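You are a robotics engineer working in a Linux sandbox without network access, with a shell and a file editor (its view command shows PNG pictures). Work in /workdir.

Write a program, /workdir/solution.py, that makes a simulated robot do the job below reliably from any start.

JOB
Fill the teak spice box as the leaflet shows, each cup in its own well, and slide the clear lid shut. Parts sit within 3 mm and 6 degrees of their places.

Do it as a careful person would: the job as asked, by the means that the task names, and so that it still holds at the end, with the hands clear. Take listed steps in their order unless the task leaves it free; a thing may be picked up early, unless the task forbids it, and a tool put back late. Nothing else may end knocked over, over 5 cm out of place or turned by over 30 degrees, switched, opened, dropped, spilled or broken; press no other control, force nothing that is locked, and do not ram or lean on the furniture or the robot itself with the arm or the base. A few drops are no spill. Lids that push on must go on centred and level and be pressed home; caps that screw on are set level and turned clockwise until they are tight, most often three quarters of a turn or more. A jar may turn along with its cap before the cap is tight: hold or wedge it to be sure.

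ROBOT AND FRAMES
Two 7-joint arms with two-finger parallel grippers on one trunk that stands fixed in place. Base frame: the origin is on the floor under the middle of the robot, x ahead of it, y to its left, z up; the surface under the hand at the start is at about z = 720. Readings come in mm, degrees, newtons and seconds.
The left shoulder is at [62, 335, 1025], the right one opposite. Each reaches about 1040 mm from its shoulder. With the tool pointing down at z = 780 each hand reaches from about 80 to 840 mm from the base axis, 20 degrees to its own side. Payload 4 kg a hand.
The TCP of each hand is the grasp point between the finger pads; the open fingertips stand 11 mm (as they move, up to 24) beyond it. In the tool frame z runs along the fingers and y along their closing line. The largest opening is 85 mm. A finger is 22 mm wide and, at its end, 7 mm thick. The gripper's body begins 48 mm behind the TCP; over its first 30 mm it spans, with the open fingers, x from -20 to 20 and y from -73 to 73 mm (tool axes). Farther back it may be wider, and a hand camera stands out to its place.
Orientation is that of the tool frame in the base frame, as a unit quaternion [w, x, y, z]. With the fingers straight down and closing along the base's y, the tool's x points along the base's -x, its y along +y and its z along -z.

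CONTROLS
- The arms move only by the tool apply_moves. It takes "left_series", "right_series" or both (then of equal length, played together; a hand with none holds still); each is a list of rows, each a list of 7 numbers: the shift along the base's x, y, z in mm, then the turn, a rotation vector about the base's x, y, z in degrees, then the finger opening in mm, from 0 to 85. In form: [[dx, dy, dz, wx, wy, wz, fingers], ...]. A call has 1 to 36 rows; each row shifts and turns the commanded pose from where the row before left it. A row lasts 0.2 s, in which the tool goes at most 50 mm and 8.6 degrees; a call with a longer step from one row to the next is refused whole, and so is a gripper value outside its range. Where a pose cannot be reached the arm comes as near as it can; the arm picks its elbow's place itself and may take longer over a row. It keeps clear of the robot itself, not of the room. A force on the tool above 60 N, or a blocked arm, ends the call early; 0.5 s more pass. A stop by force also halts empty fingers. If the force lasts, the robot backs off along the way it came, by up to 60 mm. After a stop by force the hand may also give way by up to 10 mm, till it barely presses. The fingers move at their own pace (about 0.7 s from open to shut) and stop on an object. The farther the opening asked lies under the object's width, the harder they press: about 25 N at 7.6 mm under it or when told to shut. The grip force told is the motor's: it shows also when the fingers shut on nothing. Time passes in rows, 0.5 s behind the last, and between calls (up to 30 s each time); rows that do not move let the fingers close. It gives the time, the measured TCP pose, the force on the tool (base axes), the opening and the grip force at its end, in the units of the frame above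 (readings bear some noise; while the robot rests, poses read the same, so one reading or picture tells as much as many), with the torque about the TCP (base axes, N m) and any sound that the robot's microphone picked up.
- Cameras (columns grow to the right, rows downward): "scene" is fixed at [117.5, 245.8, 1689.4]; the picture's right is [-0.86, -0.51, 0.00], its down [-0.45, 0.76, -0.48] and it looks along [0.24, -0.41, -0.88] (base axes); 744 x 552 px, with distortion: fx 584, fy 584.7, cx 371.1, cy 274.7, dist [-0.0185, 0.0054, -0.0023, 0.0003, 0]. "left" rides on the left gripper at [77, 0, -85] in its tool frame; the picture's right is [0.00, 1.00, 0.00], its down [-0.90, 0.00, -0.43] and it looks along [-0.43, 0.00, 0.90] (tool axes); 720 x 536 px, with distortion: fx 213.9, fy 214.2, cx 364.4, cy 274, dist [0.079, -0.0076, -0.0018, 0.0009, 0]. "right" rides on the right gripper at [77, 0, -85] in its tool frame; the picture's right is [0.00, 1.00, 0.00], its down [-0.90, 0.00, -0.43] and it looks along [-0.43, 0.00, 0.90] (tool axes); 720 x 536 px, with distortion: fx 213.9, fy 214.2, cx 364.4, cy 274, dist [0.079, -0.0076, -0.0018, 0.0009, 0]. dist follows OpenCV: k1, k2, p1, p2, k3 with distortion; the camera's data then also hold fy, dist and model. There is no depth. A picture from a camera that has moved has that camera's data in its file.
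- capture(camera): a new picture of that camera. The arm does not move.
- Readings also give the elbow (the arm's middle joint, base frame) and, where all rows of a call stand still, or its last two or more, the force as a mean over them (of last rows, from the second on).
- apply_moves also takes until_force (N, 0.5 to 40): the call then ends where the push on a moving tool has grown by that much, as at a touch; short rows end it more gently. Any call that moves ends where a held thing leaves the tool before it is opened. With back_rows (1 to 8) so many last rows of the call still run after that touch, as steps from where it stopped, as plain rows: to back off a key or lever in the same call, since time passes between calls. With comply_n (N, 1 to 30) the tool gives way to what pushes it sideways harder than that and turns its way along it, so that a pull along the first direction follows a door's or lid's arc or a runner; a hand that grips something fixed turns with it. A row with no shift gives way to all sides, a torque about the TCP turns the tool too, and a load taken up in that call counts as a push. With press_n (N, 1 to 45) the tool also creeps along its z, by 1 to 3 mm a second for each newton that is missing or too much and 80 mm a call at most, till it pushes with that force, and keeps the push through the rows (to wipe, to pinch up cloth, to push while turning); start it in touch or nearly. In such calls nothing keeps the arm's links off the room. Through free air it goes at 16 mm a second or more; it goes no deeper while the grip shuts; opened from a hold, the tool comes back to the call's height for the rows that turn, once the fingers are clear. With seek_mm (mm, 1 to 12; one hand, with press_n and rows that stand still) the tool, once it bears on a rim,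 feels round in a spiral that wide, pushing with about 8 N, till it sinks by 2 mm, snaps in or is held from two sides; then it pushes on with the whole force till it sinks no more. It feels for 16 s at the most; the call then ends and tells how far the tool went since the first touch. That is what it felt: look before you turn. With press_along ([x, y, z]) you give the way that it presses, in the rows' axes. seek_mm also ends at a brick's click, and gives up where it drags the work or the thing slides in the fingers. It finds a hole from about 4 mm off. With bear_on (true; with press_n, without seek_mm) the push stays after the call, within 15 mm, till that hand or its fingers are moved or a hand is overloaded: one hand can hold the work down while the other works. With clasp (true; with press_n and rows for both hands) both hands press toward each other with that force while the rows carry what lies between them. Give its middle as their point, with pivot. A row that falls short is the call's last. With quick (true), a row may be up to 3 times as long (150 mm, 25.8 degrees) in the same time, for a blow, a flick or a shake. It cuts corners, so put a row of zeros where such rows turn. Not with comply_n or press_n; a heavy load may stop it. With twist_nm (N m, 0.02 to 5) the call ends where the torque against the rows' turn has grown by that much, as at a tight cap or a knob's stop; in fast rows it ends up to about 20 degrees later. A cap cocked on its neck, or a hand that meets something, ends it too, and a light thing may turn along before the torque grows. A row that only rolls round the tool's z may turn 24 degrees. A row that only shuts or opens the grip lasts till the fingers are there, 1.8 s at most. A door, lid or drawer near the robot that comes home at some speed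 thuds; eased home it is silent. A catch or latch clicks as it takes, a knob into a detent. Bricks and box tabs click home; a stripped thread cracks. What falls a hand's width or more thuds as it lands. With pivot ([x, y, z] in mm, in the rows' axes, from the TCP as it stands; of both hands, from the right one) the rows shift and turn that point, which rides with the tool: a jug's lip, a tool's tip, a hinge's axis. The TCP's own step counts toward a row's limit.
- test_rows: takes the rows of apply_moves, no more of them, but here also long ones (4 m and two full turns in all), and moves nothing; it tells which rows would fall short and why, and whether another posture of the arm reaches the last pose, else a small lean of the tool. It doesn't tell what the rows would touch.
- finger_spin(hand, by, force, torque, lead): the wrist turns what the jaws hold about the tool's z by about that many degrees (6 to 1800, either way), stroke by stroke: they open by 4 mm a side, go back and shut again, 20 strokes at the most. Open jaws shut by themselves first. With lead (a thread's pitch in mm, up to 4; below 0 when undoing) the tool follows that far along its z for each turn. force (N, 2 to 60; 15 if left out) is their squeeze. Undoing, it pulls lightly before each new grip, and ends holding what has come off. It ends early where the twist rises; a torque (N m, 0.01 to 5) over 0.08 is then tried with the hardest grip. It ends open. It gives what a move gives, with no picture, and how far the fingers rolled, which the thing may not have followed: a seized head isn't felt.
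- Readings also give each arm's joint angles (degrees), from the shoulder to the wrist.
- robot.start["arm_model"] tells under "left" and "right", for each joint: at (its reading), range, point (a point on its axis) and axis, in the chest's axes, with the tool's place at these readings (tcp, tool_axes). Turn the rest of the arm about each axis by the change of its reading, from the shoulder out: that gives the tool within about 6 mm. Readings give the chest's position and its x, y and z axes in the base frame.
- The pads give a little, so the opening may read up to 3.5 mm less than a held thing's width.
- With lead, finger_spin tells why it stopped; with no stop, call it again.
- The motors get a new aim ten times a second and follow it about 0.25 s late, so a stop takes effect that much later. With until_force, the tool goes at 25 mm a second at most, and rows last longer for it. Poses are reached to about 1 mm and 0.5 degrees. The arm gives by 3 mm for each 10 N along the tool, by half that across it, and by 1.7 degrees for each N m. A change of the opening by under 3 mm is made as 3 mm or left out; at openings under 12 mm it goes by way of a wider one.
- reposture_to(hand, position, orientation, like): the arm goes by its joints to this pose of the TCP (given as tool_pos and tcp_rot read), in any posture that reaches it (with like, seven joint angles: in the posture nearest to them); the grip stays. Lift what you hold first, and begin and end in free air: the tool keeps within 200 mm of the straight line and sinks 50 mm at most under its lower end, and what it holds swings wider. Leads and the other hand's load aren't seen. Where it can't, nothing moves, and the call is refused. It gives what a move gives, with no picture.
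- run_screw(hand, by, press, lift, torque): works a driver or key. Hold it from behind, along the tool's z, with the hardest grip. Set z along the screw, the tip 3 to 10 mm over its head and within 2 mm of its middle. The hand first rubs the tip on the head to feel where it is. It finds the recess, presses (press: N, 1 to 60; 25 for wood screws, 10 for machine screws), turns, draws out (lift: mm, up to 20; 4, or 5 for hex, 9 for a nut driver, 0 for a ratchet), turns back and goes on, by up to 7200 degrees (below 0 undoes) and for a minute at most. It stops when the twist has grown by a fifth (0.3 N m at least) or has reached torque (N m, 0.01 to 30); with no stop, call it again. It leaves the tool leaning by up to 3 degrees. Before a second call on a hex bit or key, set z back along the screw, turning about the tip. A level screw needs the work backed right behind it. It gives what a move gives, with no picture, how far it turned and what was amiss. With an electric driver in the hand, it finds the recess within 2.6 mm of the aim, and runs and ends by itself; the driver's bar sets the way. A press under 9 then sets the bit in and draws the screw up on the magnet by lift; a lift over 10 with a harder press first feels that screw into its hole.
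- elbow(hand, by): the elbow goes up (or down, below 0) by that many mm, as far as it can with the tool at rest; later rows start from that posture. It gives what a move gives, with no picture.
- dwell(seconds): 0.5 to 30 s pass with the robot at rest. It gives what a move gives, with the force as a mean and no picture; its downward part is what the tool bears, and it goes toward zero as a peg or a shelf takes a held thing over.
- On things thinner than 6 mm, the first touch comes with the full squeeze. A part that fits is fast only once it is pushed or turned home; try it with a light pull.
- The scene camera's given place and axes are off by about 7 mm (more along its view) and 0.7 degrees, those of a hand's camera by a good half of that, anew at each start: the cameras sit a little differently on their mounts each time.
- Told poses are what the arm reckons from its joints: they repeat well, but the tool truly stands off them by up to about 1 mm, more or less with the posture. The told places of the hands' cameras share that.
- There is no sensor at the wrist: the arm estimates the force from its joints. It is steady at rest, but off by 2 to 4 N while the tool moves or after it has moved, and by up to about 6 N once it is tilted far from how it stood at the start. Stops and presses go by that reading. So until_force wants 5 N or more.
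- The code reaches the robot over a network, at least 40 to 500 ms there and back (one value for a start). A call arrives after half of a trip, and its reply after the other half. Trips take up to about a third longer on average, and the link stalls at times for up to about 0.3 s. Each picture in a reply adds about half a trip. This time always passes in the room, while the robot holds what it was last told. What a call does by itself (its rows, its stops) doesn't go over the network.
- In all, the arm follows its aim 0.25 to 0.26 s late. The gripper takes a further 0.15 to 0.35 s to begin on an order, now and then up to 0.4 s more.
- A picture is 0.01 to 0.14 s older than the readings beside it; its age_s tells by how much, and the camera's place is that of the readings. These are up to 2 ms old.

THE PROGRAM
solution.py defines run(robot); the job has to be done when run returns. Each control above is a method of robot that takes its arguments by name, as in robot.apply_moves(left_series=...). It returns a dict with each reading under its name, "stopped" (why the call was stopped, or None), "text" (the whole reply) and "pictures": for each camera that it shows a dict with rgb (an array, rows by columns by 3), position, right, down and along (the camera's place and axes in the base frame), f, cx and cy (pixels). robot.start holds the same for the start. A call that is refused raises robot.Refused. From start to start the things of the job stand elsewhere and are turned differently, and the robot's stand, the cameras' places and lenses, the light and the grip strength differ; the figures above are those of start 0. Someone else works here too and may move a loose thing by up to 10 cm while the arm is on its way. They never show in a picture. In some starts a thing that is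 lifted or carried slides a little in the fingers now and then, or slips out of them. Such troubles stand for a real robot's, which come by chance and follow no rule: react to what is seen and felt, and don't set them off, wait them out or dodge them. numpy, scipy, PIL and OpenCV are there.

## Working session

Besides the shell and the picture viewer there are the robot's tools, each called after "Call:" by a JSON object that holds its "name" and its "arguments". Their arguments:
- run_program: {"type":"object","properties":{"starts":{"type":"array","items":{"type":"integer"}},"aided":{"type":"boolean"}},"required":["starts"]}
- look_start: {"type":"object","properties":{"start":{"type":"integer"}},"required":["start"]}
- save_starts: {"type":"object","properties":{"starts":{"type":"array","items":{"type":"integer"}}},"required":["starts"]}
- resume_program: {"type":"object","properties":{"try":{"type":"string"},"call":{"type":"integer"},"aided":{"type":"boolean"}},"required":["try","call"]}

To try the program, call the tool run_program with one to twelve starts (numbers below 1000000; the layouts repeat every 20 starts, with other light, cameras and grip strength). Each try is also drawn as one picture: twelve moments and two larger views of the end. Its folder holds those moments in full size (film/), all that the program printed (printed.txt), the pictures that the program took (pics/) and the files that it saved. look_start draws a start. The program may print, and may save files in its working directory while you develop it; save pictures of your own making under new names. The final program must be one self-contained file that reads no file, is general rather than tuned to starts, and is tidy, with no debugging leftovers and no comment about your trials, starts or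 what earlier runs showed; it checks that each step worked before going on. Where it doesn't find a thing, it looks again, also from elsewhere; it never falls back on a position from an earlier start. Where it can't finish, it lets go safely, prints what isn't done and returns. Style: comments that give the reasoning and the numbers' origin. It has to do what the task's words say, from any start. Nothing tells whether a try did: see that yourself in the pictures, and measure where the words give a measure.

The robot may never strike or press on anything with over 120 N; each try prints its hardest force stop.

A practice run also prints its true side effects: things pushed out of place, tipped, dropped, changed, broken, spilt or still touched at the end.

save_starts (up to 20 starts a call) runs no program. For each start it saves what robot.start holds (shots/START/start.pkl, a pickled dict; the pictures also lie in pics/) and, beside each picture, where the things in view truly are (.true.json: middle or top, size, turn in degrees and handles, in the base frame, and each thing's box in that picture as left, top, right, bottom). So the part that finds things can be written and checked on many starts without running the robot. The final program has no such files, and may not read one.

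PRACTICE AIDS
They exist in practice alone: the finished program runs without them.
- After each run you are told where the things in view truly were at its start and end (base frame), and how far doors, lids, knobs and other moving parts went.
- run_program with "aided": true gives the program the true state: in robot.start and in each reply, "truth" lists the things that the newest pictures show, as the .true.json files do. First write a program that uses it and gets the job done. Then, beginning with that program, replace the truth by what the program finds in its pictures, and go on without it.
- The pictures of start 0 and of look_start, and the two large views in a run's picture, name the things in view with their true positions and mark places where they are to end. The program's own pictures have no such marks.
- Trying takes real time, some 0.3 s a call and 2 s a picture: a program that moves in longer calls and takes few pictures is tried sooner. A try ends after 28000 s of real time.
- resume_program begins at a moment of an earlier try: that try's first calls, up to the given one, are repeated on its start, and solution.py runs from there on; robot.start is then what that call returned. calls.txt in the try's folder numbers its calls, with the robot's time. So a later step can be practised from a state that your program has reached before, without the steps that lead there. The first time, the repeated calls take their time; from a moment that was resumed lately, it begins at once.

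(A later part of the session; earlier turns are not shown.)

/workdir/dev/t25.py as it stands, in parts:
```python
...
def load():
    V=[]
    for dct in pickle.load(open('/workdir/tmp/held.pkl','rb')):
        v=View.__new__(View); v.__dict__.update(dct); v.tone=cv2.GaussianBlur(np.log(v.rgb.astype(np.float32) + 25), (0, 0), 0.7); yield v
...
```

```bash
cd /workdir; sed -n 1400,1760p solution.py
```

```text
            self.call_on(hand)
            hand.rise_to(CLEAR_Z)
            hand.grip = WIDE_OPEN
            for x, y, z, winding in tour:
                hand.raise_elbow()
                hand.move(hand.wound((x + ahead, y + aside, z), winding + turned, -10))
                views.append(hand.look())
        return views

    def survey(self):
        """Find everything anew. The first time, the empty box also calibrates the cameras."""
        scene, views = self.scene, self.look_round()
        first = scene.leaflet is None
        own = {hand: [view for view in views if view.hand is hand] for hand in self.hands if first}
        for hand in own:
            calibrate(hand, own[hand])
        scene.find_box(views)
        for hand in own:
            calibrate(hand, own[hand], scene.box)
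        scene.refit_box(views)
        scene.find_board(views)
        scene.find_leaflet(views)
        scene.find_lid(views)
        if scene.lid_travel() is None or scene.waiting():  # else the lid is on, and tints them
            scene.find_cups(views)

    def look_over(self, position):
        """Two pictures from 160 mm over a place, from different sides."""
        self.call_on(self.right)
        hand, views = self.hand, []
        hand.grip = WIDE_OPEN
        first = np.clip(hand.winding(hand.aim), 60, 300)
        for winding in (first, first + 70 * np.sign(180.5 - first)):
            self.travel(hand.wound((*position[:2], BOARD_Z + 170), winding, -10))
            views.append(hand.look())
        hand.raise_elbow()
        return views

    def measure_hold(self, view, foot_shows=True):
        """Things slide in the fingers: see how this one sits now, and give its pose."""
        if not self.holds(self.load):
            raise Setback(f"the {self.load} has slipped out of the fingers")
        thing = view.tool @ inv(self.hold)
        if self.load == "lid":
            thing = self.scene.refit_lid([view], thing, (0.3, 2, 3, 4, 0.3, 0.3))
        else:
            thing = fit_held_cup(view, thing, foot_shows)
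        self.hold = inv(thing) @ view.tool
        return thing

    # ------------------------------------------------------------------------ the cups

    def pick_cup(self, name, carry):
        """Look at the cup twice on the way down, since it may be moved at any time."""
        hand, cup, views = carry.hand, carry.pick, []
        self.call_on(hand)
        hand.grip = carry.opening
        self.travel(shift(z=LOOK_HEIGHT) @ cup @ carry.hold)
        hand.raise_elbow()
        tips = place(cup @ carry.hold, hand_points(carry.opening))[:, 2].min()
        clear = place(cup, CUP_POINTS)[:, 2].max() - tips
        for doubt, over in (5, 17), (2, 4):
            views.append(hand.look())
            cup = self.scene.refit_cup(views, cup, doubt)
            if score_of(views[-1:], cup_edges, cup) < SEEN - 0.07:
                raise Setback("the cup is not where it was")
            hand.move(backed_off(cup @ carry.hold, clear + over), step=LADEN)
        # In the box the fingers may rub on a wall; it gives way to them at 6 to 9 N.
        # Beside a lying cup a fingertip may meet the table just short of the grasp.
        grasp = cup @ carry.hold
        if hand.feel(grasp, force=2 * TOUCH if self.scene.over_box(cup) else TOUCH):
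            short = apart(hand.pose, grasp)
            if short > 3.5:
                hand.failures.append(grasp)
                raise Setback("a finger met something on its way down")
            hand.move(backed_off(grasp, short + 1), step=GENTLE)
        hand.set_grip(SHUT)
        if not self.holds(name):
            hand.failures.append(grasp)
            raise Setback("the fingers did not close on the cup")
        self.load, self.hold, self.scene.cups[name] = name, inv(cup) @ hand.aim, cup
        hand.move(backed_off(hand.aim, 15), step=GENTLE)

    def put_in_well(self, spin):
        """A cup enters only within 0.7 mm, so cup and box are measured in the same picture."""
        hand, scene, name = self.hand, self.scene, self.load
        depth = TRAY_Z - FLOOR_Z

        def over_well(height):
            return shift(z=height) @ scene.well(name) @ spin @ self.hold

        self.travel(over_well(BOX_TOP - FLOOR_Z + 5))
        state = "hovering"
        for _ in range(12):
            view = hand.look()
            cup = self.measure_hold(view, state == "hovering")
            scene.refit_box([view], cup)
            height = (cup - scene.well(name))[2, 3]
            if state != "hovering" and scene.in_well(name, cup):
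                break
            if state == "hovering":
                if not hand.feel(over_well(height), over_well(depth + 4)):
                    hand.feel(over_well(-2), step=GENTLE / 2)
                state = "touching"
            elif state == "touching" and height < depth + 3:
                # On the tray it has to feel for the well; in the well it only rubs.
                how = {"seek_mm": 4} if height > depth - 3 else {"comply_n": 3}
                hand.play([hand.aim] * 6, press_n=8, **how)
                hand.aim, state = hand.pose, "pressed"
            else:
                hand.move(shift(z=max(depth + 8 - height, 8)) @ hand.aim, step=GENTLE)
                state = "hovering"
        else:
            raise Setback("the cup does not go into its well")
        self.let_go(OFF_CUP)
        if not scene.shows_filled([hand.look()], name):
            raise Setback("the cup has not stayed in its well")
        scene.filled.append(name)
        del scene.cups[name]

    def put_down(self, pose):
        """Set the load down there, by feel, since it may have slid in the fingers."""
        self.travel(shift(z=25) @ pose @ self.hold)
        self.hand.feel(shift(z=-5) @ pose @ self.hold)
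        self.let_go(ROUND_KNOB if self.load == "lid" else ROUND_CUP)

    def advance_cup(self, name):
        """Take the cup to its well, or else make a move after which that can be done."""
        scene = self.scene
        if name not in scene.cups:
            raise Setback(f"the {name} is not to be seen")
        over_well = [drum(scene.well(name), CUP_R + 2, -CUP_HIGH, 60)]
        for other, cup in scene.cups.items():
            if other != name and gap(place(cup, CUP_POINTS), over_well) < 0:
                return self.relay(other)
        carry = plan_carry(self.hands, scene.cups[name], scene.well(name), SQUARE_GRASPS,
                           scene.solids(name))
        if carry:
            self.pick_cup(name, carry)
            self.put_in_well(carry.spin)
        else:
            self.relay(name)

    def relay(self, name):
        name, carry, goal = plan_relay(self.scene, self.hands, name)
        self.pick_cup(name, carry)
        self.put_down(goal @ carry.spin)
        self.survey()

    # ------------------------------------------------------------------------ the box and the lid

    def inspect_box(self, with_cups):
        """Measure the box from above, and the lid in its groove or else check the cups."""
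        scene = self.scene
        lid_is_in = scene.lid_travel() is not None
        views = self.look_over(((scene.box + scene.lid) / 2 if lid_is_in else scene.box)[:3, 3])
        try:
            scene.refit_box(views)
        except Setback:
            scene.find_box(views)
            scene.refit_box(views)
        if lid_is_in:
            scene.lid = scene.lid_in_groove(views)
        elif with_cups:
            seated = [scene.well(name) for name in WELLS if scene.shows_filled(views, name)]
            found = scene.name_cups(views, seated)
            for name in WELLS:
                if name not in found or not scene.in_well(name, found[name]):
                    raise Setback(f"the {name} does not show in its well")

    def turn_box(self, goal, tips_z):
        hand = self.hand
        tools = spanner(hand, self.scene.box, goal, tips_z)[1]
        if not tools:
            raise Setback("the hand cannot reach to turn the box")
        hand.grip = WIDE_OPEN
        self.travel(shift(z=30) @ tools[0])
        self.scene.refit_box([hand.look()])
        if hand.feel(tools[0]) or hand.play(tools[1:], until_force=FIRM):
            raise Setback("the box does not turn freely")
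        self.let_go(WIDE_OPEN)
        if self.scene.lid_travel() is not None:
            self.scene.lid = goal @ inv(self.scene.box) @ self.scene.lid
        self.scene.box = goal

    def pick_lid(self, lid, hold):
        """Take the lid by its knob. A loose one is looked at twice on the way down."""
        hand, scene = self.hand, self.scene
        in_groove = scene.lid_travel() is not None
        hand.grip = ROUND_KNOB
        self.travel(shift(z=LOOK_HEIGHT) @ lid @ hold)
        hand.raise_elbow()
        for far in (45, 22):  # the fingertips are then 30 and 7 mm over the knob
            if not in_groove:
                lid = scene.lid = scene.refit_lid([hand.look()], lid)
            hand.move(lid @ shift(z=far) @ hold, step=LADEN)
        if hand.feel(lid @ hold):
            raise Setback("a finger met something on its way down")
        hand.set_grip(SHUT)
        if not self.holds("lid"):
            raise Setback("the fingers did not close on the knob")
        self.load, self.hold = "lid", hold

    def lid_at(self, x, height):
        """The tool's pose for the held lid to be at this x of the box, so high over the shelf."""
        return self.scene.box @ shift(x, 0, SHELF_Z + height) @ self.hold

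    def held_lid(self):
        """Where the held lid is, in the box's frame."""
        return (inv(self.scene.box) @ self.hand.pose @ inv(self.hold))[:3, 3]

    def measure_lid(self):
        view = self.hand.look()
        self.measure_hold(view)
        self.scene.refit_box([view])

    def enter_lid(self):
        """Bring the lid's front edge between the fences, lay it on the shelf and push it under
        the lips. That leaves a millimetre of play, so the lid is measured before each step."""
        hand = self.hand
        hand.move(shift(z=15) @ hand.aim, step=GENTLE)
        self.travel(self.lid_at(LID_AHEAD, 25))
        self.measure_lid()
        hand.move(self.lid_at(LID_AHEAD, 4), step=GENTLE)
        for _ in range(3):  # a rounded corner that brushes a fence stops the move, but slips in
            self.measure_hold(hand.look())  # from so low and far, the box shows too flat to measure
            if not hand.feel(*(self.lid_at(x, 4) for x in (self.held_lid()[0], LID_AT_LIPS + 8))):
                break
        else:
            raise Setback("the lid does not pass between the fences")
        for _ in range(3):
            self.measure_lid()
            hand.feel(self.lid_at(LID_AT_LIPS + 8, -1), self.lid_at(LID_AT_LIPS - 15, -1),
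                      force=TOUCH + 2)
            if self.held_lid()[0] < LID_AT_LIPS - 8:
                return
            hand.play(hand.route([self.lid_at(LID_AT_LIPS + 8, z) for z in (-1, 4)], GENTLE))
        raise Setback("the lid does not go under the lips")

    def slide_lid(self):
        """Push the lid along its groove, in the middle of its play, till it meets the far wall.

        The box slides about as easily as a touch is felt, so it is watched on the way.
        """
        hand = self.hand
        for force in np.linspace(TOUCH + 2, 2 * TOUCH, 10):
            self.scene.refit_box([hand.look()], least=0.35)  # glare on the lid hides some of it
            x = self.held_lid()[0]
            if not self.holds("lid"):
                raise Setback("the lid has slipped out of the fingers")
            if x < LID_SHUT + 14:
                break
            hand.feel(self.lid_at(max(x - 120, LID_SHUT + 8), 0.6), force=float(force))
        else:
            raise Setback("the lid sticks in its groove")
        hand.feel(self.lid_at(LID_SHUT - 3, 0.6), step=1.5)
        self.let_go(ROUND_KNOB)
        self.scene.lid = self.scene.box @ shift(LID_SHUT, 0, SHELF_Z)

    def advance_lid(self):
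        """Take the next step toward a shut box that stands as it did; tells if none was left."""
        scene = self.scene
        if scene.lid is None:
            raise Setback("the lid is not to be seen")
        in_groove = scene.lid_travel() is not None
        if not in_groove and not lid_holds(scene, self.right, scene.box):
            goal = plan_room(scene, self.right)
            if self.box_home is None:
                self.box_home = scene.box
            self.turn_box(goal, SHELF_Z)  # the fingertips are then 4 mm over the cups ...
        elif not scene.is_shut():
            self.pick_lid(*plan_lid_grasp(scene, self.right))
            if not in_groove:
                self.enter_lid()
            self.slide_lid()
        elif self.box_is_turned():
            self.turn_box(self.box_home, SHELF_Z + LID_THICK + 2)  # ... and 2 mm over the lid
        else:
            return True
        return False

    # ------------------------------------------------------------------------ all of it

    def put_back(self):
        """Take the load back to where it came from, but leave a lid that its groove bears."""
        hand, scene = self.hand, self.scene
        if self.load != "lid":
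            return self.put_down(scene.cups[self.load])
        x, y, z = self.held_lid()
        if abs(y) < 5 and abs(z - SHELF_Z) < 7:  # it is in line with the groove
            if x < LID_AT_LIPS - 12:
                return None
            hand.feel(shift(*(LID_AHEAD - x) * scene.box[:3, 0]) @ hand.aim, force=FIRM)
        return self.put_down(scene.lid)

    def free_hand(self):
        """After a setback: put down what the hand holds, open it and come up."""
        hand = self.hand
        hand.set_grip(hand.grip)  # fingers that have lost their load now close
        if self.load != "lid":
            hand.unwind()
        if self.load and self.holds(self.load):
            try:
                self.put_back()
            except Setback:
                if self.load and self.holds(self.load):  # then straight down, till it rests
                    hand.feel(shift(z=TABLE_Z - hand.aim[2, 3]) @ hand.aim)
        if hand.aim[2, 3] < CLEAR_Z:
            self.let_go(min(max(hand.grip, hand.opening + 5), WIDE_OPEN))
        self.load = None

    def box_is_turned(self):
        """Whether it is off its first heading by more than the few degrees that a turn misses."""
        return self.box_home is not None and abs(yaw_of(inv(self.scene.box) @ self.box_home)) > 12

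    def left_undone(self):
        undone = [f"the {name} is not in its well" for name in self.scene.waiting()]
        if not self.scene.is_shut():
            undone.append("the lid is not shut")
        if self.box_is_turned():
            undone.append("the box is not turned back")
        return undone or ["the result could not be checked"]

    def work(self):
        """Go through the leaflet's steps. After any setback, look at everything again."""
        for _ in range(14):
            try:
                if self.surveys:
                    self.free_hand()
                self.survey()
                for step in range(30):  # up to three carries for each cup, and the lid's steps
                    if self.scene.waiting():
                        self.advance_cup(self.scene.waiting()[0])
                        continue
                    self.inspect_box(with_cups=step > 0)  # else the survey has just seen them
                    if self.advance_lid():
                        return True
            except Setback as setback:
                print(f"Setback: {setback}. Looking again.")
        return False


def run(robot):
    job = Job(robot)
    done = job.work()
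    try:
        if not done:
            job.free_hand()
        job.park(job.hand)
    except Setback as setback:
        print(f"The hand could not be cleared away: {setback}.")
    if done:
        print("All eight cups are in their wells and the lid is shut.")
    else:
        print(f"Not done: {'; '.join(job.left_undone())}.")
```

Call:
{"name": "run_program", "arguments": {"starts": [211,212,213,214,215,216,217]}}

```text
start 211: the program did not end by itself; ended at 24461 s after 9385 calls; force stops 0; side effects: spice fennel is still touched; picture: runs/026_start211/film.png
truly, at the start (base frame, mm): teak spice box middle [470.0, -142.0, 759.0], turned 22.0 degrees; turmeric cup middle [298.0, 33.0, 738.0], turned 97.0 degrees; mustard cup middle [557.0, 211.0, 742.0], turned 67.0 degrees; chilli cup middle [408.0, 121.0, 747.0], turned -51.0 degrees; urad cup middle [588.0, 73.0, 738.0], turned -22.0 degrees; fennel cup middle [332.0, 150.0, 747.0], turned -52.0 degrees; lentil cup middle [390.0, 48.0, 747.0], turned -78.0 degrees; cumin cup middle [267.0, 227.0, 738.0], turned -149.0 degrees; coriander cup middle [401.0, 211.0, 747.0], turned 4.0 degrees; clear sliding lid middle [465.0, -438.0, 749.0], turned 34.0 degrees; spice box board middle [462.0, -170.0, 728.0], turned -84.0 degrees; spice box leaflet middle [813.0, -117.0, 853.0], turned -66.0 degrees
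truly, at the end (base frame, mm): teak spice box middle [471.0, -142.0, 759.0], turned 22.0 degrees; turmeric cup middle [370.0, -148.0, 755.0], turned 90.0 degrees; mustard cup middle [429.0, -124.0, 755.0], turned 27.0 degrees; chilli cup middle [488.0, -101.0, 755.0], turned -60.0 degrees; urad cup middle [547.0, -77.0, 755.0], turned 1.0 degrees; fennel cup middle [291.0, 79.0, 769.0], turned 135.0 degrees; lentil cup middle [390.0, 48.0, 747.0], turned -78.0 degrees; cumin cup middle [266.0, 228.0, 738.0], turned -145.0 degrees; coriander cup middle [401.0, 211.0, 747.0], turned 4.0 degrees; clear sliding lid middle [465.0, -438.0, 749.0], turned 34.0 degrees; spice box board middle [462.0, -170.0, 728.0], turned -84.0 degrees; small teal t-shirt middle [560.0, -924.0, 755.0], its own corners (two of the hem, then the upper outer ends) [[486.0, -928.0, 722.0], [550.0, -917.0, 721.0], [622.0, -1008.0, 721.0], [495.0, -846.0, 721.0]], the middle of its top edge [652.0, -935.0, 722.0], 21% lying open
Setback: the cup is not where it was. Looking again.
Setback: the left hand did not arrive: stopped in row 5 (left hand): the held thing left the tool; the commanded pose is now the measured one. Looking again.
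Setback: the right hand did not arrive: stopped in row 6 (right hand): the held thing left the tool; the commanded pose is now the measured one. Looking again.
Setback: the right hand did not arrive: stopped in row 6 (right hand): the held thing left the tool; the commanded pose is now the measured one. Looking again.
Setback: the right hand fell short. Looking again.
Setback: the left hand did not arrive: stopped in row 4 (left hand): the held thing left the tool; the commanded pose is now the measured one. Looking again.
Setback: the left hand did not arrive: stopped in row 5 (left hand): the held thing left the tool; the commanded pose is now the measured one. Looking again.
Setback: the left hand did not arrive: stopped in row 25 (left hand): the held thing left the tool; the commanded pose is now the measured one. Looking again.
Setback: the left hand did not arrive: stopped in row 4 (left hand): the held thing left the tool; the commanded pose is now the measured one. Looking again.

start 212: the program ran to its end; ended at 696 s after 313 calls; force stops 0; side effects: none; picture: runs/026_start212/film.png
truly, at the start (base frame, mm): teak spice box middle [456.0, -228.0, 759.0], turned 17.0 degrees; turmeric cup middle [360.0, -3.0, 747.0], turned -174.0 degrees; mustard cup middle [568.0, 178.0, 747.0], turned 33.0 degrees; chilli cup middle [477.0, 198.0, 743.0], turned 67.0 degrees; urad cup middle [503.0, -70.0, 747.0], turned -4.0 degrees; fennel cup middle [334.0, 186.0, 743.0], turned -13.0 degrees; lentil cup middle [467.0, -4.0, 747.0], turned 76.0 degrees; cumin cup middle [527.0, 109.0, 747.0], turned 169.0 degrees; coriander cup middle [377.0, 88.0, 747.0], turned 38.0 degrees; clear sliding lid middle [538.0, -542.0, 746.0],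 turned -106.0 degrees; spice box board middle [455.0, -225.0, 728.0], turned -91.0 degrees; spice box leaflet middle [799.0, -156.0, 853.0], turned -82.0 degrees
truly, at the end (base frame, mm): teak spice box middle [456.0, -228.0, 759.0], turned 18.0 degrees; turmeric cup middle [356.0, -227.0, 755.0], turned -171.0 degrees; mustard cup middle [417.0, -207.0, 755.0], turned 5.0 degrees; chilli cup middle [477.0, -189.0, 755.0], turned 25.0 degrees; urad cup middle [537.0, -168.0, 755.0], turned 14.0 degrees; fennel cup middle [374.0, -287.0, 755.0], turned -98.0 degrees; lentil cup middle [436.0, -267.0, 755.0], turned 20.0 degrees; cumin cup middle [497.0, -250.0, 755.0], turned 144.0 degrees; coriander cup middle [558.0, -230.0, 755.0], turned -19.0 degrees; clear sliding lid middle [461.0, -227.0, 789.0], turned -162.0 degrees; spice box board middle [455.0, -225.0, 728.0], turned -91.0 degrees
Setback: the right hand did not arrive: stopped in row 5 (right hand): the held thing left the tool; the commanded pose is now the measured one. Looking again.
Setback: the right hand did not arrive: stopped in row 6 (right hand): the held thing left the tool; the commanded pose is now the measured one. Looking again.
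All eight cups are in their wells and the lid is shut.

start 213: the program ran to its end; ended at 1270 s after 541 calls; force stops 0; side effects: none; picture: runs/026_start213/film.png
truly, at the start (base frame, mm): teak spice box middle [436.0, -179.0, 759.0], turned -169.0 degrees; turmeric cup middle [313.0, -18.0, 738.0], turned 18.0 degrees; mustard cup middle [554.0, 168.0, 747.0], turned -102.0 degrees; chilli cup middle [458.0, 66.0, 747.0], turned -90.0 degrees; urad cup middle [631.0, -31.0, 738.0], turned -91.0 degrees; fennel cup middle [376.0, 107.0, 747.0], turned 25.0 degrees; lentil cup middle [391.0, 13.0, 747.0], turned 135.0 degrees; cumin cup middle [590.0, 75.0, 742.0], turned 3.0 degrees; coriander cup middle [458.0, 141.0, 747.0], turned -90.0 degrees; clear sliding lid middle [414.0, -501.0, 749.0], turned 33.0 degrees; spice box board middle [457.0, -241.0, 728.0], turned -90.0 degrees; spice box leaflet middle [799.0, -311.0, 853.0], turned -101.0 degrees
truly, at the end (base frame, mm): teak spice box middle [440.0, -178.0, 759.0], turned -167.0 degrees; turmeric cup middle [542.0, -187.0, 755.0], turned 35.0 degrees; mustard cup middle [479.0, -202.0, 755.0], turned -133.0 degrees; chilli cup middle [415.0, -216.0, 755.0], turned -117.0 degrees; urad cup middle [353.0, -231.0, 755.0], turned -95.0 degrees; fennel cup middle [527.0, -125.0, 755.0], turned 28.0 degrees; lentil cup middle [464.0, -139.0, 755.0], turned 154.0 degrees; cumin cup middle [401.0, -153.0, 755.0], turned -36.0 degrees; coriander cup middle [340.0, -168.0, 755.0], turned -102.0 degrees; clear sliding lid middle [436.0, -179.0, 789.0], turned 13.0 degrees; spice box board middle [457.0, -241.0, 728.0], turned -90.0 degrees
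Setback: the right hand did not arrive: stopped in row 16 (right hand): the held thing left the tool; the commanded pose is now the measured one. Looking again.
Setback: the left hand did not arrive: stopped in row 8 (left hand): the held thing left the tool; the commanded pose is now the measured one. Looking again.
Setback: a finger met something on its way down. Looking again.
Setback: the box does not turn freely. Looking again.
All eight cups are in their wells and the lid is shut.

start 214: the program ran to its end; ended at 393 s after 208 calls; force stops 0; side effects: none; picture: runs/026_start214/film.png
truly, at the start (base frame, mm): teak spice box middle [420.0, -148.0, 759.0], turned -87.0 degrees; turmeric cup middle [256.0, -139.0, 738.0], turned -33.0 degrees; mustard cup middle [497.0, 222.0, 747.0], turned 171.0 degrees; chilli cup middle [283.0, 104.0, 743.0], turned -78.0 degrees; urad cup middle [539.0, 55.0, 743.0], turned -122.0 degrees; fennel cup middle [362.0, 123.0, 747.0], turned 39.0 degrees; lentil cup middle [264.0, -6.0, 738.0], turned 18.0 degrees; cumin cup middle [431.0, 131.0, 747.0], turned -99.0 degrees; coriander cup middle [402.0, 199.0, 747.0], turned -87.0 degrees; clear sliding lid middle [504.0, -451.0, 748.0], turned -41.0 degrees; spice box board middle [422.0, -183.0, 728.0], turned -87.0 degrees; spice box leaflet middle [786.0, -135.0, 853.0], turned -88.0 degrees
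truly, at the end (base frame, mm): teak spice box middle [420.0, -148.0, 759.0], turned -87.0 degrees; turmeric cup middle [448.0, -50.0, 755.0], turned 1.0 degrees; mustard cup middle [451.0, -115.0, 755.0], turned 145.0 degrees; chilli cup middle [453.0, -178.0, 755.0], turned -118.0 degrees; urad cup middle [457.0, -242.0, 755.0], turned -165.0 degrees; fennel cup middle [383.0, -53.0, 755.0], turned -33.0 degrees; lentil cup middle [387.0, -117.0, 755.0], turned -9.0 degrees; cumin cup middle [390.0, -181.0, 755.0], turned -111.0 degrees; coriander cup middle [393.0, -246.0, 755.0], turned -114.0 degrees; clear sliding lid middle [419.0, -152.0, 789.0], turned -87.0 degrees; small teal t-shirt middle [483.0, -941.0, 755.0], its own corners (two of the hem, then the upper outer ends) [[408.0, -941.0, 722.0], [473.0, -934.0, 721.0], [541.0, -1027.0, 721.0], [421.0, -859.0, 721.0]], the middle of its top edge [574.0, -956.0, 722.0], 21% lying open
All eight cups are in their wells and the lid is shut.

start 215: the program ran to its end; ended at 489 s after 252 calls; force stops 0; side effects: none; picture: runs/026_start215/film.png
truly, at the start (base frame, mm): teak spice box middle [432.0, -143.0, 759.0], turned 139.0 degrees; turmeric cup middle [262.0, 70.0, 738.0], turned -43.0 degrees; mustard cup middle [514.0, 196.0, 747.0], turned -6.0 degrees; chilli cup middle [401.0, 238.0, 745.0], turned 77.0 degrees; urad cup middle [509.0, 60.0, 747.0], turned -85.0 degrees; fennel cup middle [259.0, 176.0, 738.0], turned 85.0 degrees; lentil cup middle [437.0, 55.0, 747.0], turned -85.0 degrees; cumin cup middle [503.0, 135.0, 747.0], turned -85.0 degrees; coriander cup middle [368.0, 141.0, 747.0], turned -175.0 degrees; clear sliding lid middle [498.0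, -447.0, 745.0], turned 0.0 degrees; spice box board middle [455.0, -177.0, 728.0], turned -85.0 degrees; spice box leaflet middle [786.0, -128.0, 853.0], turned -92.0 degrees
truly, at the end (base frame, mm): teak spice box middle [432.0, -144.0, 759.0], turned 139.0 degrees; turmeric cup middle [484.0, -231.0, 755.0], turned -98.0 degrees; mustard cup middle [435.0, -189.0, 755.0], turned -59.0 degrees; chilli cup middle [387.0, -146.0, 755.0], turned 9.0 degrees; urad cup middle [338.0, -105.0, 755.0], turned -127.0 degrees; fennel cup middle [526.0, -183.0, 755.0], turned 30.0 degrees; lentil cup middle [477.0, -141.0, 755.0], turned -97.0 degrees; cumin cup middle [429.0, -98.0, 755.0], turned -143.0 degrees; coriander cup middle [380.0, -57.0, 755.0], turned 143.0 degrees; clear sliding lid middle [429.0, -140.0, 789.0], turned 139.0 degrees
Setback: the cup is not where it was. Looking again.
All eight cups are in their wells and the lid is shut.

start 216: the program ran to its end; ended at 493 s after 217 calls; force stops 0; side effects: none; picture: runs/026_start216/film.png
truly, at the start (base frame, mm): teak spice box middle [459.0, -136.0, 759.0], turned -84.0 degrees; turmeric cup middle [342.0, -175.0, 744.0], turned 101.0 degrees; mustard cup middle [286.0, 102.0, 738.0], turned -70.0 degrees; chilli cup middle [511.0, 255.0, 745.0], turned 69.0 degrees; urad cup middle [573.0, 22.0, 742.0], turned -59.0 degrees; fennel cup middle [535.0, 128.0, 747.0], turned 58.0 degrees; lentil cup middle [288.0, 14.0, 738.0], turned -100.0 degrees; cumin cup middle [269.0, 192.0, 738.0], turned -2.0 degrees; coriander cup middle [421.0, 209.0, 747.0], turned -84.0 degrees; clear sliding lid middle [451.0, -447.0, 745.0], turned 176.0 degrees; spice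 box board middle [463.0, -171.0, 728.0], turned -84.0 degrees; spice box leaflet middle [812.0, -212.0, 853.0], turned -94.0 degrees
truly, at the end (base frame, mm): teak spice box middle [459.0, -136.0, 759.0], turned -84.0 degrees; turmeric cup middle [480.0, -38.0, 755.0], turned 122.0 degrees; mustard cup middle [487.0, -101.0, 755.0], turned -50.0 degrees; chilli cup middle [495.0, -164.0, 755.0], turned 33.0 degrees; urad cup middle [501.0, -229.0, 755.0], turned -82.0 degrees; fennel cup middle [417.0, -44.0, 755.0], turned 35.0 degrees; lentil cup middle [424.0, -108.0, 755.0], turned -79.0 degrees; cumin cup middle [432.0, -172.0, 755.0], turned -41.0 degrees; coriander cup middle [437.0, -235.0, 755.0], turned -108.0 degrees; clear sliding lid middle [459.0, -140.0, 789.0], turned 96.0 degrees; small teal t-shirt middle [566.0, -924.0, 755.0], its own corners (two of the hem, then the upper outer ends) [[492.0, -928.0, 722.0], [556.0, -918.0, 721.0], [629.0, -1007.0, 721.0], [500.0, -846.0, 721.0]], the middle of its top edge [658.0, -935.0, 722.0], 21% lying open
All eight cups are in their wells and the lid is shut.

start 217: the program ran to its end; ended at 477 s after 243 calls; force stops 0; side effects: none; picture: runs/026_start217/film.png
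truly, at the start (base frame, mm): teak spice box middle [473.0, -134.0, 759.0], turned -172.0 degrees; turmeric cup middle [379.0, 18.0, 747.0], turned -88.0 degrees; mustard cup middle [521.0, 102.0, 747.0], turned -72.0 degrees; chilli cup middle [403.0, 100.0, 747.0], turned -142.0 degrees; urad cup middle [605.0, 125.0, 738.0], turned -33.0 degrees; fennel cup middle [303.0, 54.0, 738.0], turned 142.0 degrees; lentil cup middle [491.0, 12.0, 747.0], turned -9.0 degrees; cumin cup middle [294.0, 147.0, 738.0], turned -165.0 degrees; coriander cup middle [402.0, 183.0, 747.0], turned 6.0 degrees; clear sliding lid middle [446.0, -448.0, 747.0], turned -144.0 degrees; spice box board middle [461.0, -210.0, 728.0], turned -88.0 degrees; spice box leaflet middle [802.0, -219.0, 853.0], turned -98.0 degrees
truly, at the end (base frame, mm): teak spice box middle [475.0, -133.0, 759.0], turned -170.0 degrees; turmeric cup middle [576.0, -148.0, 755.0], turned -93.0 degrees; mustard cup middle [513.0, -159.0, 755.0], turned -97.0 degrees; chilli cup middle [448.0, -171.0, 755.0], turned -169.0 degrees; urad cup middle [385.0, -182.0, 755.0], turned -58.0 degrees; fennel cup middle [565.0, -84.0, 755.0], turned 152.0 degrees; lentil cup middle [501.0, -95.0, 755.0], turned -20.0 degrees; cumin cup middle [437.0, -107.0, 755.0], turned 170.0 degrees; coriander cup middle [374.0, -118.0, 755.0], turned -12.0 degrees; clear sliding lid middle [470.0, -133.0, 789.0], turned -170.0 degrees
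All eight cups are in their wells and the lid is shut.
```

```bash
cd /workdir; cat runs/025_start208/printed.txt; grep -n -i "stop\|touch" runs/025_start208/calls.txt | cut -c1-260 | head -30; sed -n 1,5p runs/025_start208/calls.txt | cut -c1-300
```

```text
Setback: a finger met something on its way down. Looking again.
Setback: the left hand did not arrive: stopped in row 4 (left hand): the held thing left the tool; the commanded pose is now the measured one. Looking again.
Setback: the right hand did not arrive: stopped in row 9 (right hand): the held thing left the tool; the commanded pose is now the measured one. Looking again.
All eight cups are in their wells and the lid is shut.
1 3.6 s apply_moves
2 7.9 s apply_moves
3 9.0 s apply_moves
4 9.1 s capture
5 12.4 s apply_moves
```

```bash
cd /workdir; ls runs/026_start211; ls runs/026_start211/pics | wc -l; ls runs/026_start211/pics | tail -4; awk '{print $4}' runs/026_start211/calls.txt | sort | uniq -c; grep -n capture runs/026_start211/calls.txt | tail -12; tail -5 runs/026_start211/calls.txt; du -sh runs; df -h /workdir
```

```text
calls.txt
film
film.png
pics
printed.txt
solution.py
5286
994_left.json
994_left.png
999_right.json
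999_right.png
   5877 apply_moves
   2640 capture
    868 elbow
9354:9354 24368.6 s capture
9357:9357 24374.2 s capture
9359:9359 24378.3 s capture
9361:9361 24382.5 s capture
9364:9364 24388.1 s capture
9366:9366 24392.7 s capture
9368:9368 24396.4 s capture
9370:9370 24400.1 s capture
9372:9372 24403.3 s capture
9374:9374 24408.4 s capture
9378:9378 24446.4 s capture
9380:9380 24448.2 s capture
9381 24449.4 s apply_moves
9382 24451.7 s apply_moves
9383 24453.6 s apply_moves
9384 24455.3 s apply_moves
9385 24461.2 s apply_moves
7.8G	runs
Filesystem      Size  Used Avail Use% Mounted on
/dev/vda        252G  9.5G   72G  12% /
```

View /workdir/runs/026_start211/film.png

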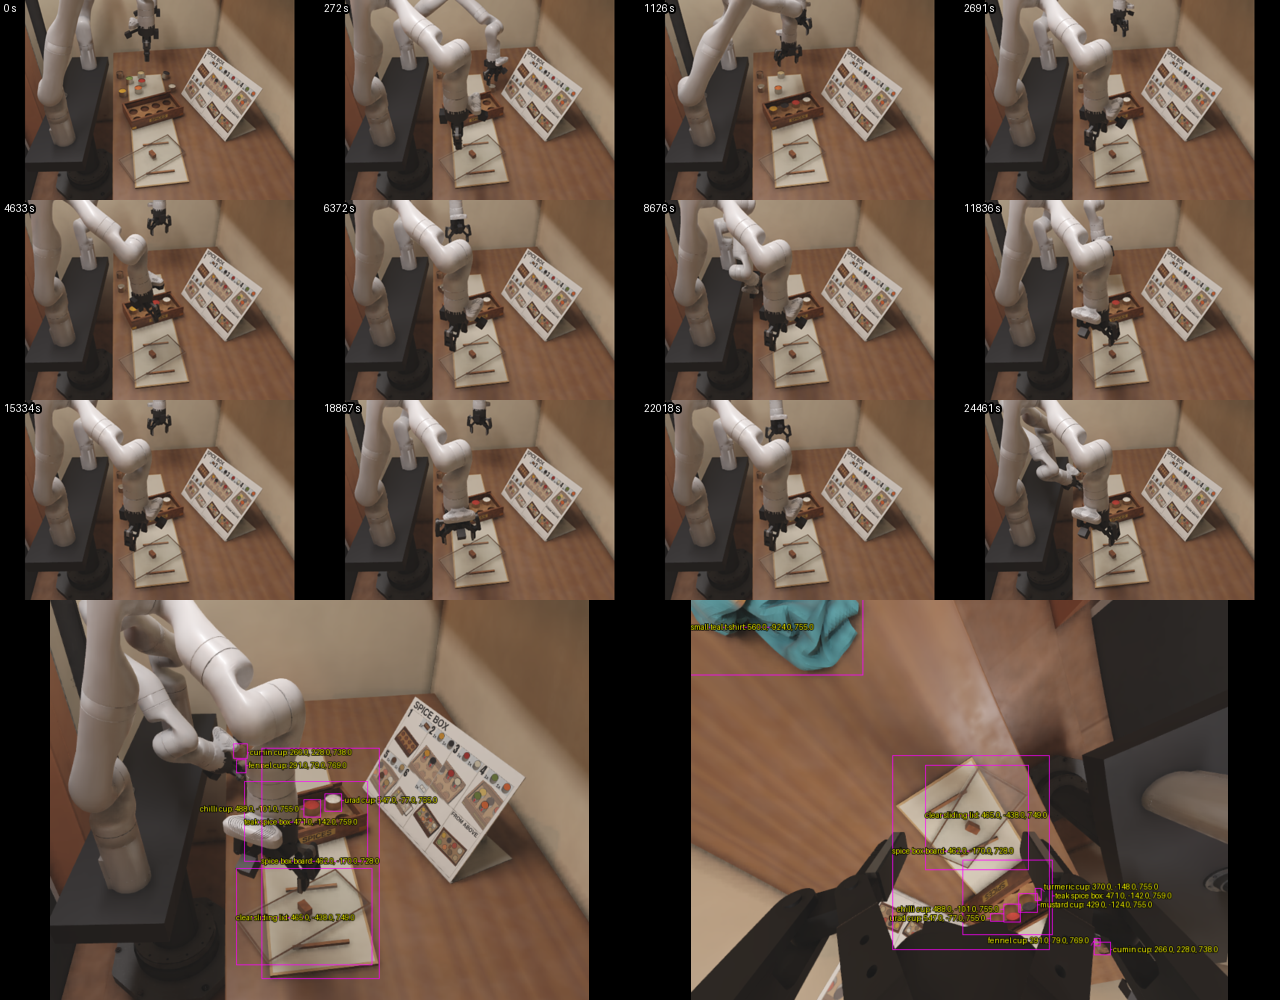

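```bash
cd /workdir; cat dev/off.py | head -80; cat dev/replay.py | head -80; cat dev/calls.py; cat dev/crop.py; cat runs/026_start211/pics/994_left.json
```

```text
import pickle,glob,json,os,sys,time
import numpy as np, cv2
np.set_printoptions(suppress=True,precision=2,linewidth=170)
src=''.join(open(f).read() for f in sorted(glob.glob('/workdir/dev/p[0-9]_*.py')))
open('/workdir/tmp/all.py','w').write(src)
exec(compile(src,'/workdir/tmp/all.py','exec'))
def unpack(o):
    o=dict(o)
    if o.get('pictures'): o['pictures']={c:{**p,'rgb':cv2.imdecode(p['rgb'],1)} for c,p in o['pictures'].items()}
    return o
def rec(d):
    log=[]
    for i in range(len(glob.glob(d+'/rec*.pkl'))): log+=pickle.load(open(f'{d}/rec{i}.pkl','rb'))
    return log
def short(tr): return {t['name'].split()[0] if 'cup' in t['name'] else t['name'].split()[-1]:t for t in tr}
def truth0(n):
    T={}
    for c in('scene','left','right'): T.update(short(json.load(open(f'/workdir/shots/{n%20}/pics/000_{c}.true.json'))['things']))
    T.setdefault('leaflet',dict(centre=[799,-156,853],yaw=-82)); return T
class Fake: pass
def views(d):
    log=rec(d); r=Fake(); r.start=unpack(log[0][2]); rd=dict(r.start); H={s:Hand(r,s,rd) for s in('left','right')}
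    V=[View(r.start['pictures'][s],H[s]) for s in H]
    for v in V: v.truth=short(r.start.get('truth',[])); v.call=0
    for i,(n,k,o) in enumerate(log[1:],1):
        if n=='capture':
            v=View(unpack(o)['pictures'][k['camera']],H[k['camera']]); v.truth=short(o.get('truth',[])); v.call=i; V.append(v)
        else: rd.update(o)
    return V,H
def shot(n):
    r=Fake(); r.start=pickle.load(open(f'/workdir/shots/{n}/start.pkl','rb')); rd=dict(r.start); H={s:Hand(r,s,rd) for s in('left','right')}
    return [View(r.start['pictures'][s],H[s]) for s in H],H
def num(d): return int(d.split('start')[-1].split('_')[0].strip('/'))
def draw(v,pts=(),box=None,sc=1,mask=False,g=1):
    im=((v.rgb[...,::-1]/255.)**g*255).astype(np.uint8).copy(); x0=y0=0
    if mask: im[cv2.morphologyEx(v.clear,cv2.MORPH_GRADIENT,np.ones((2,2),np.uint8))>0]=(0,255,0)
    if box is not None:
        x0,y0,w,h=[int(b) for b in box]; im=cv2.warpAffine(im,np.float32([[1,0,-x0],[0,1,-y0]]),(w,h))
    im=cv2.resize(im,None,fx=sc,fy=sc,interpolation=cv2.INTER_CUBIC if sc>1 else cv2.INTER_AREA)
    for P,c in zip(pts,[(0,255,0),(255,0,255),(255,255,0),(0,255,255),(255,0,0)]*9):
        for u in (v.project(P).reshape(-1,2)-[x0,y0]+.5)*sc-.5: cv2.circle(im,(int(round(u[0])),int(round(u[1]))),1,c,-1)
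    return np.ascontiguousarray(im[::-1,::-1])
def sheet(ims,nc,out='/workdir/tmp/v.png',labels=None):
    ims=[i.copy() for i in ims]
    for i,l in zip(ims,labels or []): cv2.putText(i,str(l),(3,12),0,.42,(0,255,255))
    while len(ims)%nc: ims.append(ims[0]*0)
    cv2.imwrite(out,np.vstack([np.hstack(ims[i:i+nc]) for i in range(0,len(ims),nc)]))

def cal(d):
    V,H=views(d); T=truth0(num(d))
    box=shift(*T['box']['centre'][:2],728.6)@turn(z=T['box']['yaw'])
    for s in('left','right'):
        vs=[v for v in V[:8] if v.hand is H[s]]
        calibrate(H[s],vs); b=calibrate(H[s],vs,box)
    for v in V: v.remount()
    return V,H,T,b
RUNS=sorted(glob.glob('/workdir/runs/007_*'))

exec(open('/workdir/dev/rec.py').read().split('_R = []')[0]); _R=[]; _LOGF=sys.stdout
def some(d,calls):
    """views at these call numbers, calibrated as in the run"""
    d=glob.glob('/workdir/runs/'+d+'*')[-1] if not d.startswith('/') else d
    log=rec(d); r=Fake(); r.start=unpack(log[0][2]); rd=dict(r.start); H={s:Hand(r,s,rd) for s in('left','right')}; V={}; first=[]
    for i,(n,k,o) in enumerate(log[1:],1):
        if n=='capture':
            if i in calls or len(first)<6:
                v=View(unpack(o)['pictures'][k['camera']],H[k['camera']]); v.truth=short(o.get('truth',[])); v.call=i
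                if i in calls: V[i]=v
                if len(first)<6:
                    first.append(v)
                    if len(first)==6:
                        f=d+'/mount.pkl'
                        if not os.path.exists(f):
                            T=truth0(num(d)); box=shift(*T['box']['centre'][:2],728.6)@turn(z=T['box']['yaw'])
                            for h in H.values(): vs=[w for w in first if w.hand is h]; calibrate(h,vs); calibrate(h,vs,box)
                            pickle.dump({s:H[s].mount_error for s in H},open(f,'wb'))
                        for s,m in pickle.load(open(f,'rb')).items(): H[s].mount_error=m
                        for w in first: w.remount()
        else: rd.update(o)
    return [V[i] for i in calls]
from off import *
import off,io
def surveys(d):
    L=[c for c,l in logged(d,'] leaflet')]; log=rec(d); caps=[i for i,(k,_,o) in enumerate(log) if k=='capture']
    S=[[i for i in caps if i<=c][-10:] for c in L]
    if logged(d,'final'): S.append(caps[-10:])
    return S
def replay(d,only=None,verbose=False):
    s=Scene(); seen=set()
    for k,calls in enumerate(surveys(d)):
        if k and only and calls[-1] not in only: continue
        V=some(d,calls); T={}
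        for v in V: T.update(v.truth)
        key=str([(T[n]['centre'],T[n]['tilt']) for n in WELLS if T[n]['tilt']>30])+str(k%3)
        if k and key in seen: continue
        seen.add(key); buf=off._LOGF=io.StringIO(); t0=time.time()
        s.box=shift(*T['box']['centre'][:2],728.6)@turn(z=T['box']['yaw'])
        s.filled=[n for n in WELLS if norm(middle_of(s.well(n))-T[n]['centre'])<4 and T[n]['tilt']<5]
        s.refit_box(V)
        if not k: s.find_board(V); s.find_leaflet(V); s.find_lid(V)
        s.find_cups(V); bad=[]
        for n in WELLS:
            c=s.well(n) if n in s.filled else s.cups.get(n)
            if c is None: bad.append(f'MISSING {n} {T[n]["centre"]} {T[n]["tilt"]}'); continue
            m=min(WELLS,key=lambda m:norm(middle_of(c)-T[m]['centre'])); e=norm(middle_of(c)-T[m]['centre']); a=angle(UP,c[:3,2])
            if e>7 or (m!=n and T[m]['tilt']<40) or abs(a-T[m]['tilt'])>20: bad.append(f'WRONG {n}/{m} e={e:.0f} {a:.0f}/{T[m]["tilt"]}')
        print(d[-11:],calls[-1],[(n[:3],T[n]['tilt']) for n in WELLS if T[n]['tilt']>30],*bad,f'{time.time()-t0:.0f}s','|',' '.join(l.split()[1][0]+':'+','.join(l.split()[2:(3 if 'fallen' in l else 4 if 'lying' in l else 5)]) for l in buf.getvalue().split('\n') if any(w in l for w in('lying?','underside?','fallen'))),flush=True)
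        if verbose: print(buf.getvalue())
    return s,V,T
if __name__=='__main__':
    for d in sys.argv[1:]: replay(glob.glob('/workdir/runs/'+d+'*')[0])
from off import *
d=glob.glob('/workdir/runs/'+sys.argv[1]+'*')[-1]; log=rec(d); a,b=int(sys.argv[2]),int(sys.argv[3])
for i,(n,k,o) in enumerate(log):
    if a<=i<=b:
        if n=='capture': print(i,'capture',k['camera']); continue
        s='left' if 'left_series' in k or k.get('hand')=='left' else 'right'
        if s+'_tool_pos' not in o: print(i,n,o.get('text')); continue
        print(i,n[:5],s[0],len(k.get(s+'_series',[])),{x:k[x] for x in k if 'series' not in x} or '','t',o['time_s'],np.round(o[s+'_tool_pos'],1),'q',np.round(o[s+'_joint angles']).astype(int),'el',np.round(o[s+'_elbow']).astype(int),'F',np.round(o[s+'_ft_force'],1),'op',o[s+'_opening'],o['stopped'] or '')
from off import *
# crop.py RUN name a b : crops of a thing in the captures between calls a and b
def crops(run,name,a,b,r=35,sc=3,n=6):
    d=glob.glob('/workdir/runs/'+run+'*')[-1]; caps=[i for i,(k,_,o) in enumerate(rec(d)) if k=='capture' and a<=i<=b]
    V=[v for v in some(d,caps) if name in v.truth]; ims=[];lab=[]
    V=[v for v in V if v.shows(v.project(np.array(v.truth[name]['centre'])))]
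    for v in sorted(sorted(V,key=lambda v:angle(UP,v.eye-v.truth[name]['centre']))[:n],key=lambda v:v.call):
        p=np.array(v.truth[name]['centre']); c=v.project(p); ims.append(draw(v,[],(c[0]-r,c[1]-r,2*r,2*r),sc)); lab.append(f"{v.call} {name} {v.truth[name]['tilt']} a{angle(UP,v.eye-p):.0f}")
    return ims,lab
if __name__=='__main__':
    ims,lab=crops(sys.argv[1],sys.argv[2],int(sys.argv[3]),int(sys.argv[4])); sheet(ims,6,labels=lab)
{"position": [517.4, 273.7, 1096.3], "right": [0.3908, -0.9205, -0.0019], "down": [-0.8864, -0.3769, 0.2686], "along": [-0.248, -0.1033, -0.9633], "f": 213.9, "cx": 364.4, "cy": 274.0, "fy": 214.2, "dist": [0.079, -0.0076, -0.0018, 0.0009, 0], "model": "radial", "age_s": 0.044}
```

```bash
cd /workdir; python3 - <<'EOF'
import glob,json,os,numpy as np
fs=sorted(glob.glob('runs/026_start211/pics/*.json'),key=lambda f:int(os.path.basename(f).split('_')[0]))
print(len(fs))
k=0
for f in fs[:520]:
    j=json.load(open(f))
    p=np.array(j['position'])
    if p[2]<990:
        print(os.path.basename(f),p.round(),np.round(j['along'],2))
EOF
```

```text
2643
036_right.json [299. 110. 948.] [ 0.01 -0.44 -0.9 ]
038_right.json [299. 109. 878.] [ 0.01 -0.43 -0.9 ]
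084_right.json [293. 173. 947.] [-0.08 -0.44 -0.9 ]
086_right.json [296. 171. 880.] [-0.1  -0.42 -0.9 ]
094_right.json [401. -78. 919.] [-0.17 -0.4  -0.9 ]
098_right.json [402. -78. 862.] [-0.18 -0.4  -0.9 ]
101_right.json [402. -77. 907.] [-0.18 -0.4  -0.9 ]
106_left.json [656. 214. 934.] [-0.62 -0.02 -0.79]
108_left.json [665. 209. 856.] [-0.71  0.02 -0.7 ]
115_left.json [ 490. -172.  920.] [-0.34  0.27 -0.9 ]
118_left.json [ 495. -174.  861.] [-0.37  0.29 -0.88]
121_left.json [ 495. -173.  906.] [-0.37  0.29 -0.88]
124_left.json [475.  86. 961.] [-0.36  0.19 -0.92]
126_left.json [476.  83. 888.] [-0.37  0.21 -0.9 ]
134_left.json [ 550. -146.  918.] [-0.34  0.27 -0.9 ]
137_left.json [ 552. -148.  860.] [-0.36  0.28 -0.89]
140_left.json [ 552. -149.  905.] [-0.36  0.28 -0.89]
142_left.json [648.  22. 948.] [-0.34  0.28 -0.9 ]
145_left.json [643.  18. 880.] [-0.3  0.3 -0.9]
151_left.json [ 620. -106.  918.] [-0.4   0.17 -0.9 ]
155_left.json [ 618. -105.  863.] [-0.38  0.16 -0.91]
158_left.json [ 618. -104.  906.] [-0.38  0.16 -0.91]
160_left.json [400. 114. 958.] [-0.37  0.2  -0.91]
162_left.json [400. 112. 887.] [-0.37  0.21 -0.9 ]
206_right.json [396. 190. 959.] [-0.34 -0.24 -0.91]
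209_right.json [400. 187. 889.] [-0.37 -0.21 -0.9 ]
254_right.json [331. 232. 954.] [ 0.01 -0.46 -0.89]
256_right.json [332. 226. 888.] [ 0.   -0.43 -0.9 ]
299_left.json [204. 121. 936.] [ 0.37  0.5  -0.78]
301_left.json [205.  94. 881.] [ 0.37  0.49 -0.78]
341_right.json [305.  66. 970.] [-0.24  0.24 -0.94]
343_right.json [302.  65. 916.] [-0.23  0.23 -0.94]
389_right.json [243. 105. 968.] [ 0.51 -0.25 -0.83]
392_right.json [242. 107. 908.] [ 0.51 -0.25 -0.82]
440_left.json [228. -24. 862.] [ 0.48  0.81 -0.33]
442_left.json [226. -24. 804.] [ 0.48  0.82 -0.33]
486_left.json [281.  19. 964.] [ 0.26  0.55 -0.79]
488_left.json [292.   9. 913.] [ 0.25  0.55 -0.8 ]
530_left.json [257. -38. 862.] [ 0.24  0.91 -0.33]
532_left.json [257. -37. 805.] [ 0.24  0.91 -0.33]
573_left.json [278.  20. 963.] [ 0.25  0.56 -0.79]
575_left.json [289.  10. 912.] [ 0.25  0.55 -0.79]
615_left.json [255. -39. 862.] [ 0.25  0.91 -0.33]
618_left.json [256. -37. 804.] [ 0.25  0.91 -0.33]
662_left.json [285.  22. 965.] [ 0.24  0.56 -0.8 ]
664_left.json [294.  13. 913.] [ 0.25  0.55 -0.8 ]
708_left.json [228. -26. 862.] [ 0.47  0.82 -0.33]
710_left.json [227. -26. 804.] [ 0.47  0.82 -0.33]
752_left.json [284.  18. 964.] [ 0.26  0.54 -0.8 ]
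754_left.json [294.   8. 913.] [ 0.25  0.55 -0.8 ]
796_left.json [256. -39. 862.] [ 0.24  0.91 -0.34]
798_left.json [256. -37. 804.] [ 0.24  0.91 -0.34]
839_left.json [276.  21. 965.] [ 0.25  0.54 -0.8 ]
841_left.json [286.  10. 913.] [ 0.26  0.54 -0.8 ]
881_left.json [258. -39. 862.] [ 0.24  0.91 -0.33]
883_left.json [258. -37. 805.] [ 0.24  0.91 -0.33]
925_left.json [277.  23. 963.] [ 0.25  0.55 -0.79]
927_left.json [288.  13. 912.] [ 0.25  0.55 -0.79]
971_left.json [257. -39. 862.] [ 0.24  0.91 -0.34]
974_left.json [257. -38. 805.] [ 0.24  0.91 -0.34]
1016_left.json [280.  20. 964.] [ 0.26  0.55 -0.79]
1018_left.json [291.  10. 912.] [ 0.26  0.55 -0.79]
1065_left.json [258. -38. 862.] [ 0.24  0.91 -0.33]
1067_left.json [257. -36. 804.] [ 0.24  0.91 -0.33]
1110_left.json [279.  21. 964.] [ 0.25  0.55 -0.8 ]
1112_left.json [287.  12. 914.] [ 0.26  0.54 -0.8 ]
1157_left.json [230. -27. 863.] [ 0.47  0.82 -0.34]
1159_left.json [227. -28. 805.] [ 0.47  0.82 -0.34]
1199_left.json [216. -14. 863.] [ 0.67  0.67 -0.33]
1201_left.json [215. -12. 804.] [ 0.67  0.67 -0.33]
1238_left.json [278.  22. 963.] [ 0.25  0.55 -0.79]
1240_left.json [288.  12. 913.] [ 0.25  0.55 -0.8 ]
1284_left.json [229. -28. 863.] [ 0.47  0.82 -0.33]
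1286_left.json [227. -30. 804.] [ 0.47  0.82 -0.33]
1329_left.json [279.  22. 965.] [ 0.25  0.55 -0.8 ]
1331_left.json [288.  11. 913.] [ 0.25  0.55 -0.8 ]
1375_left.json [258. -38. 862.] [ 0.24  0.91 -0.33]
1378_left.json [256. -36. 805.] [ 0.25  0.91 -0.33]
1420_left.json [277.  20. 964.] [ 0.26  0.55 -0.8 ]
1422_left.json [288.  10. 912.] [ 0.26  0.55 -0.8 ]
1465_left.json [228. -28. 862.] [ 0.47  0.82 -0.34]
1467_left.json [227. -29. 805.] [ 0.47  0.82 -0.34]
1510_left.json [279.  22. 964.] [ 0.24  0.56 -0.79]
1512_left.json [287.  14. 914.] [ 0.25  0.55 -0.8 ]
1554_left.json [256. -37. 863.] [ 0.25  0.91 -0.34]
1556_left.json [255. -36. 805.] [ 0.25  0.91 -0.34]
1600_left.json [276.  24. 964.] [ 0.25  0.55 -0.8 ]
1602_left.json [286.  14. 913.] [ 0.26  0.55 -0.8 ]
1648_left.json [307. -35. 861.] [-0.24  0.91 -0.33]
1650_left.json [305. -33. 803.] [-0.24  0.91 -0.33]
1689_left.json [274.  25. 965.] [ 0.26  0.54 -0.8 ]
1691_left.json [284.  16. 913.] [ 0.26  0.54 -0.8 ]
1732_left.json [257. -38. 862.] [ 0.25  0.91 -0.33]
1734_left.json [256. -37. 805.] [ 0.25  0.91 -0.33]
1772_left.json [280.  21. 964.] [ 0.24  0.56 -0.79]
1774_left.json [289.  12. 913.] [ 0.25  0.55 -0.79]
1814_left.json [257. -38. 862.] [ 0.25  0.91 -0.33]
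1817_left.json [256. -37. 804.] [ 0.25  0.91 -0.33]
1860_left.json [285.  14. 964.] [ 0.24  0.55 -0.8 ]
1862_left.json [294.   6. 912.] [ 0.25  0.55 -0.8 ]
1907_left.json [257. -38. 862.] [ 0.24  0.91 -0.34]
1909_left.json [257. -36. 804.] [ 0.24  0.91 -0.33]
```

Call:
{"name": "save_starts", "arguments": {"starts": [211,213,208]}}

```text
shots/211: start.pkl, pics/000_scene.true.json, pics/000_right.true.json, pics/000_left.true.json
shots/213: start.pkl, pics/000_scene.true.json, pics/000_right.true.json, pics/000_left.true.json
shots/208: start.pkl, pics/000_scene.true.json, pics/000_right.true.json, pics/000_left.true.json
```

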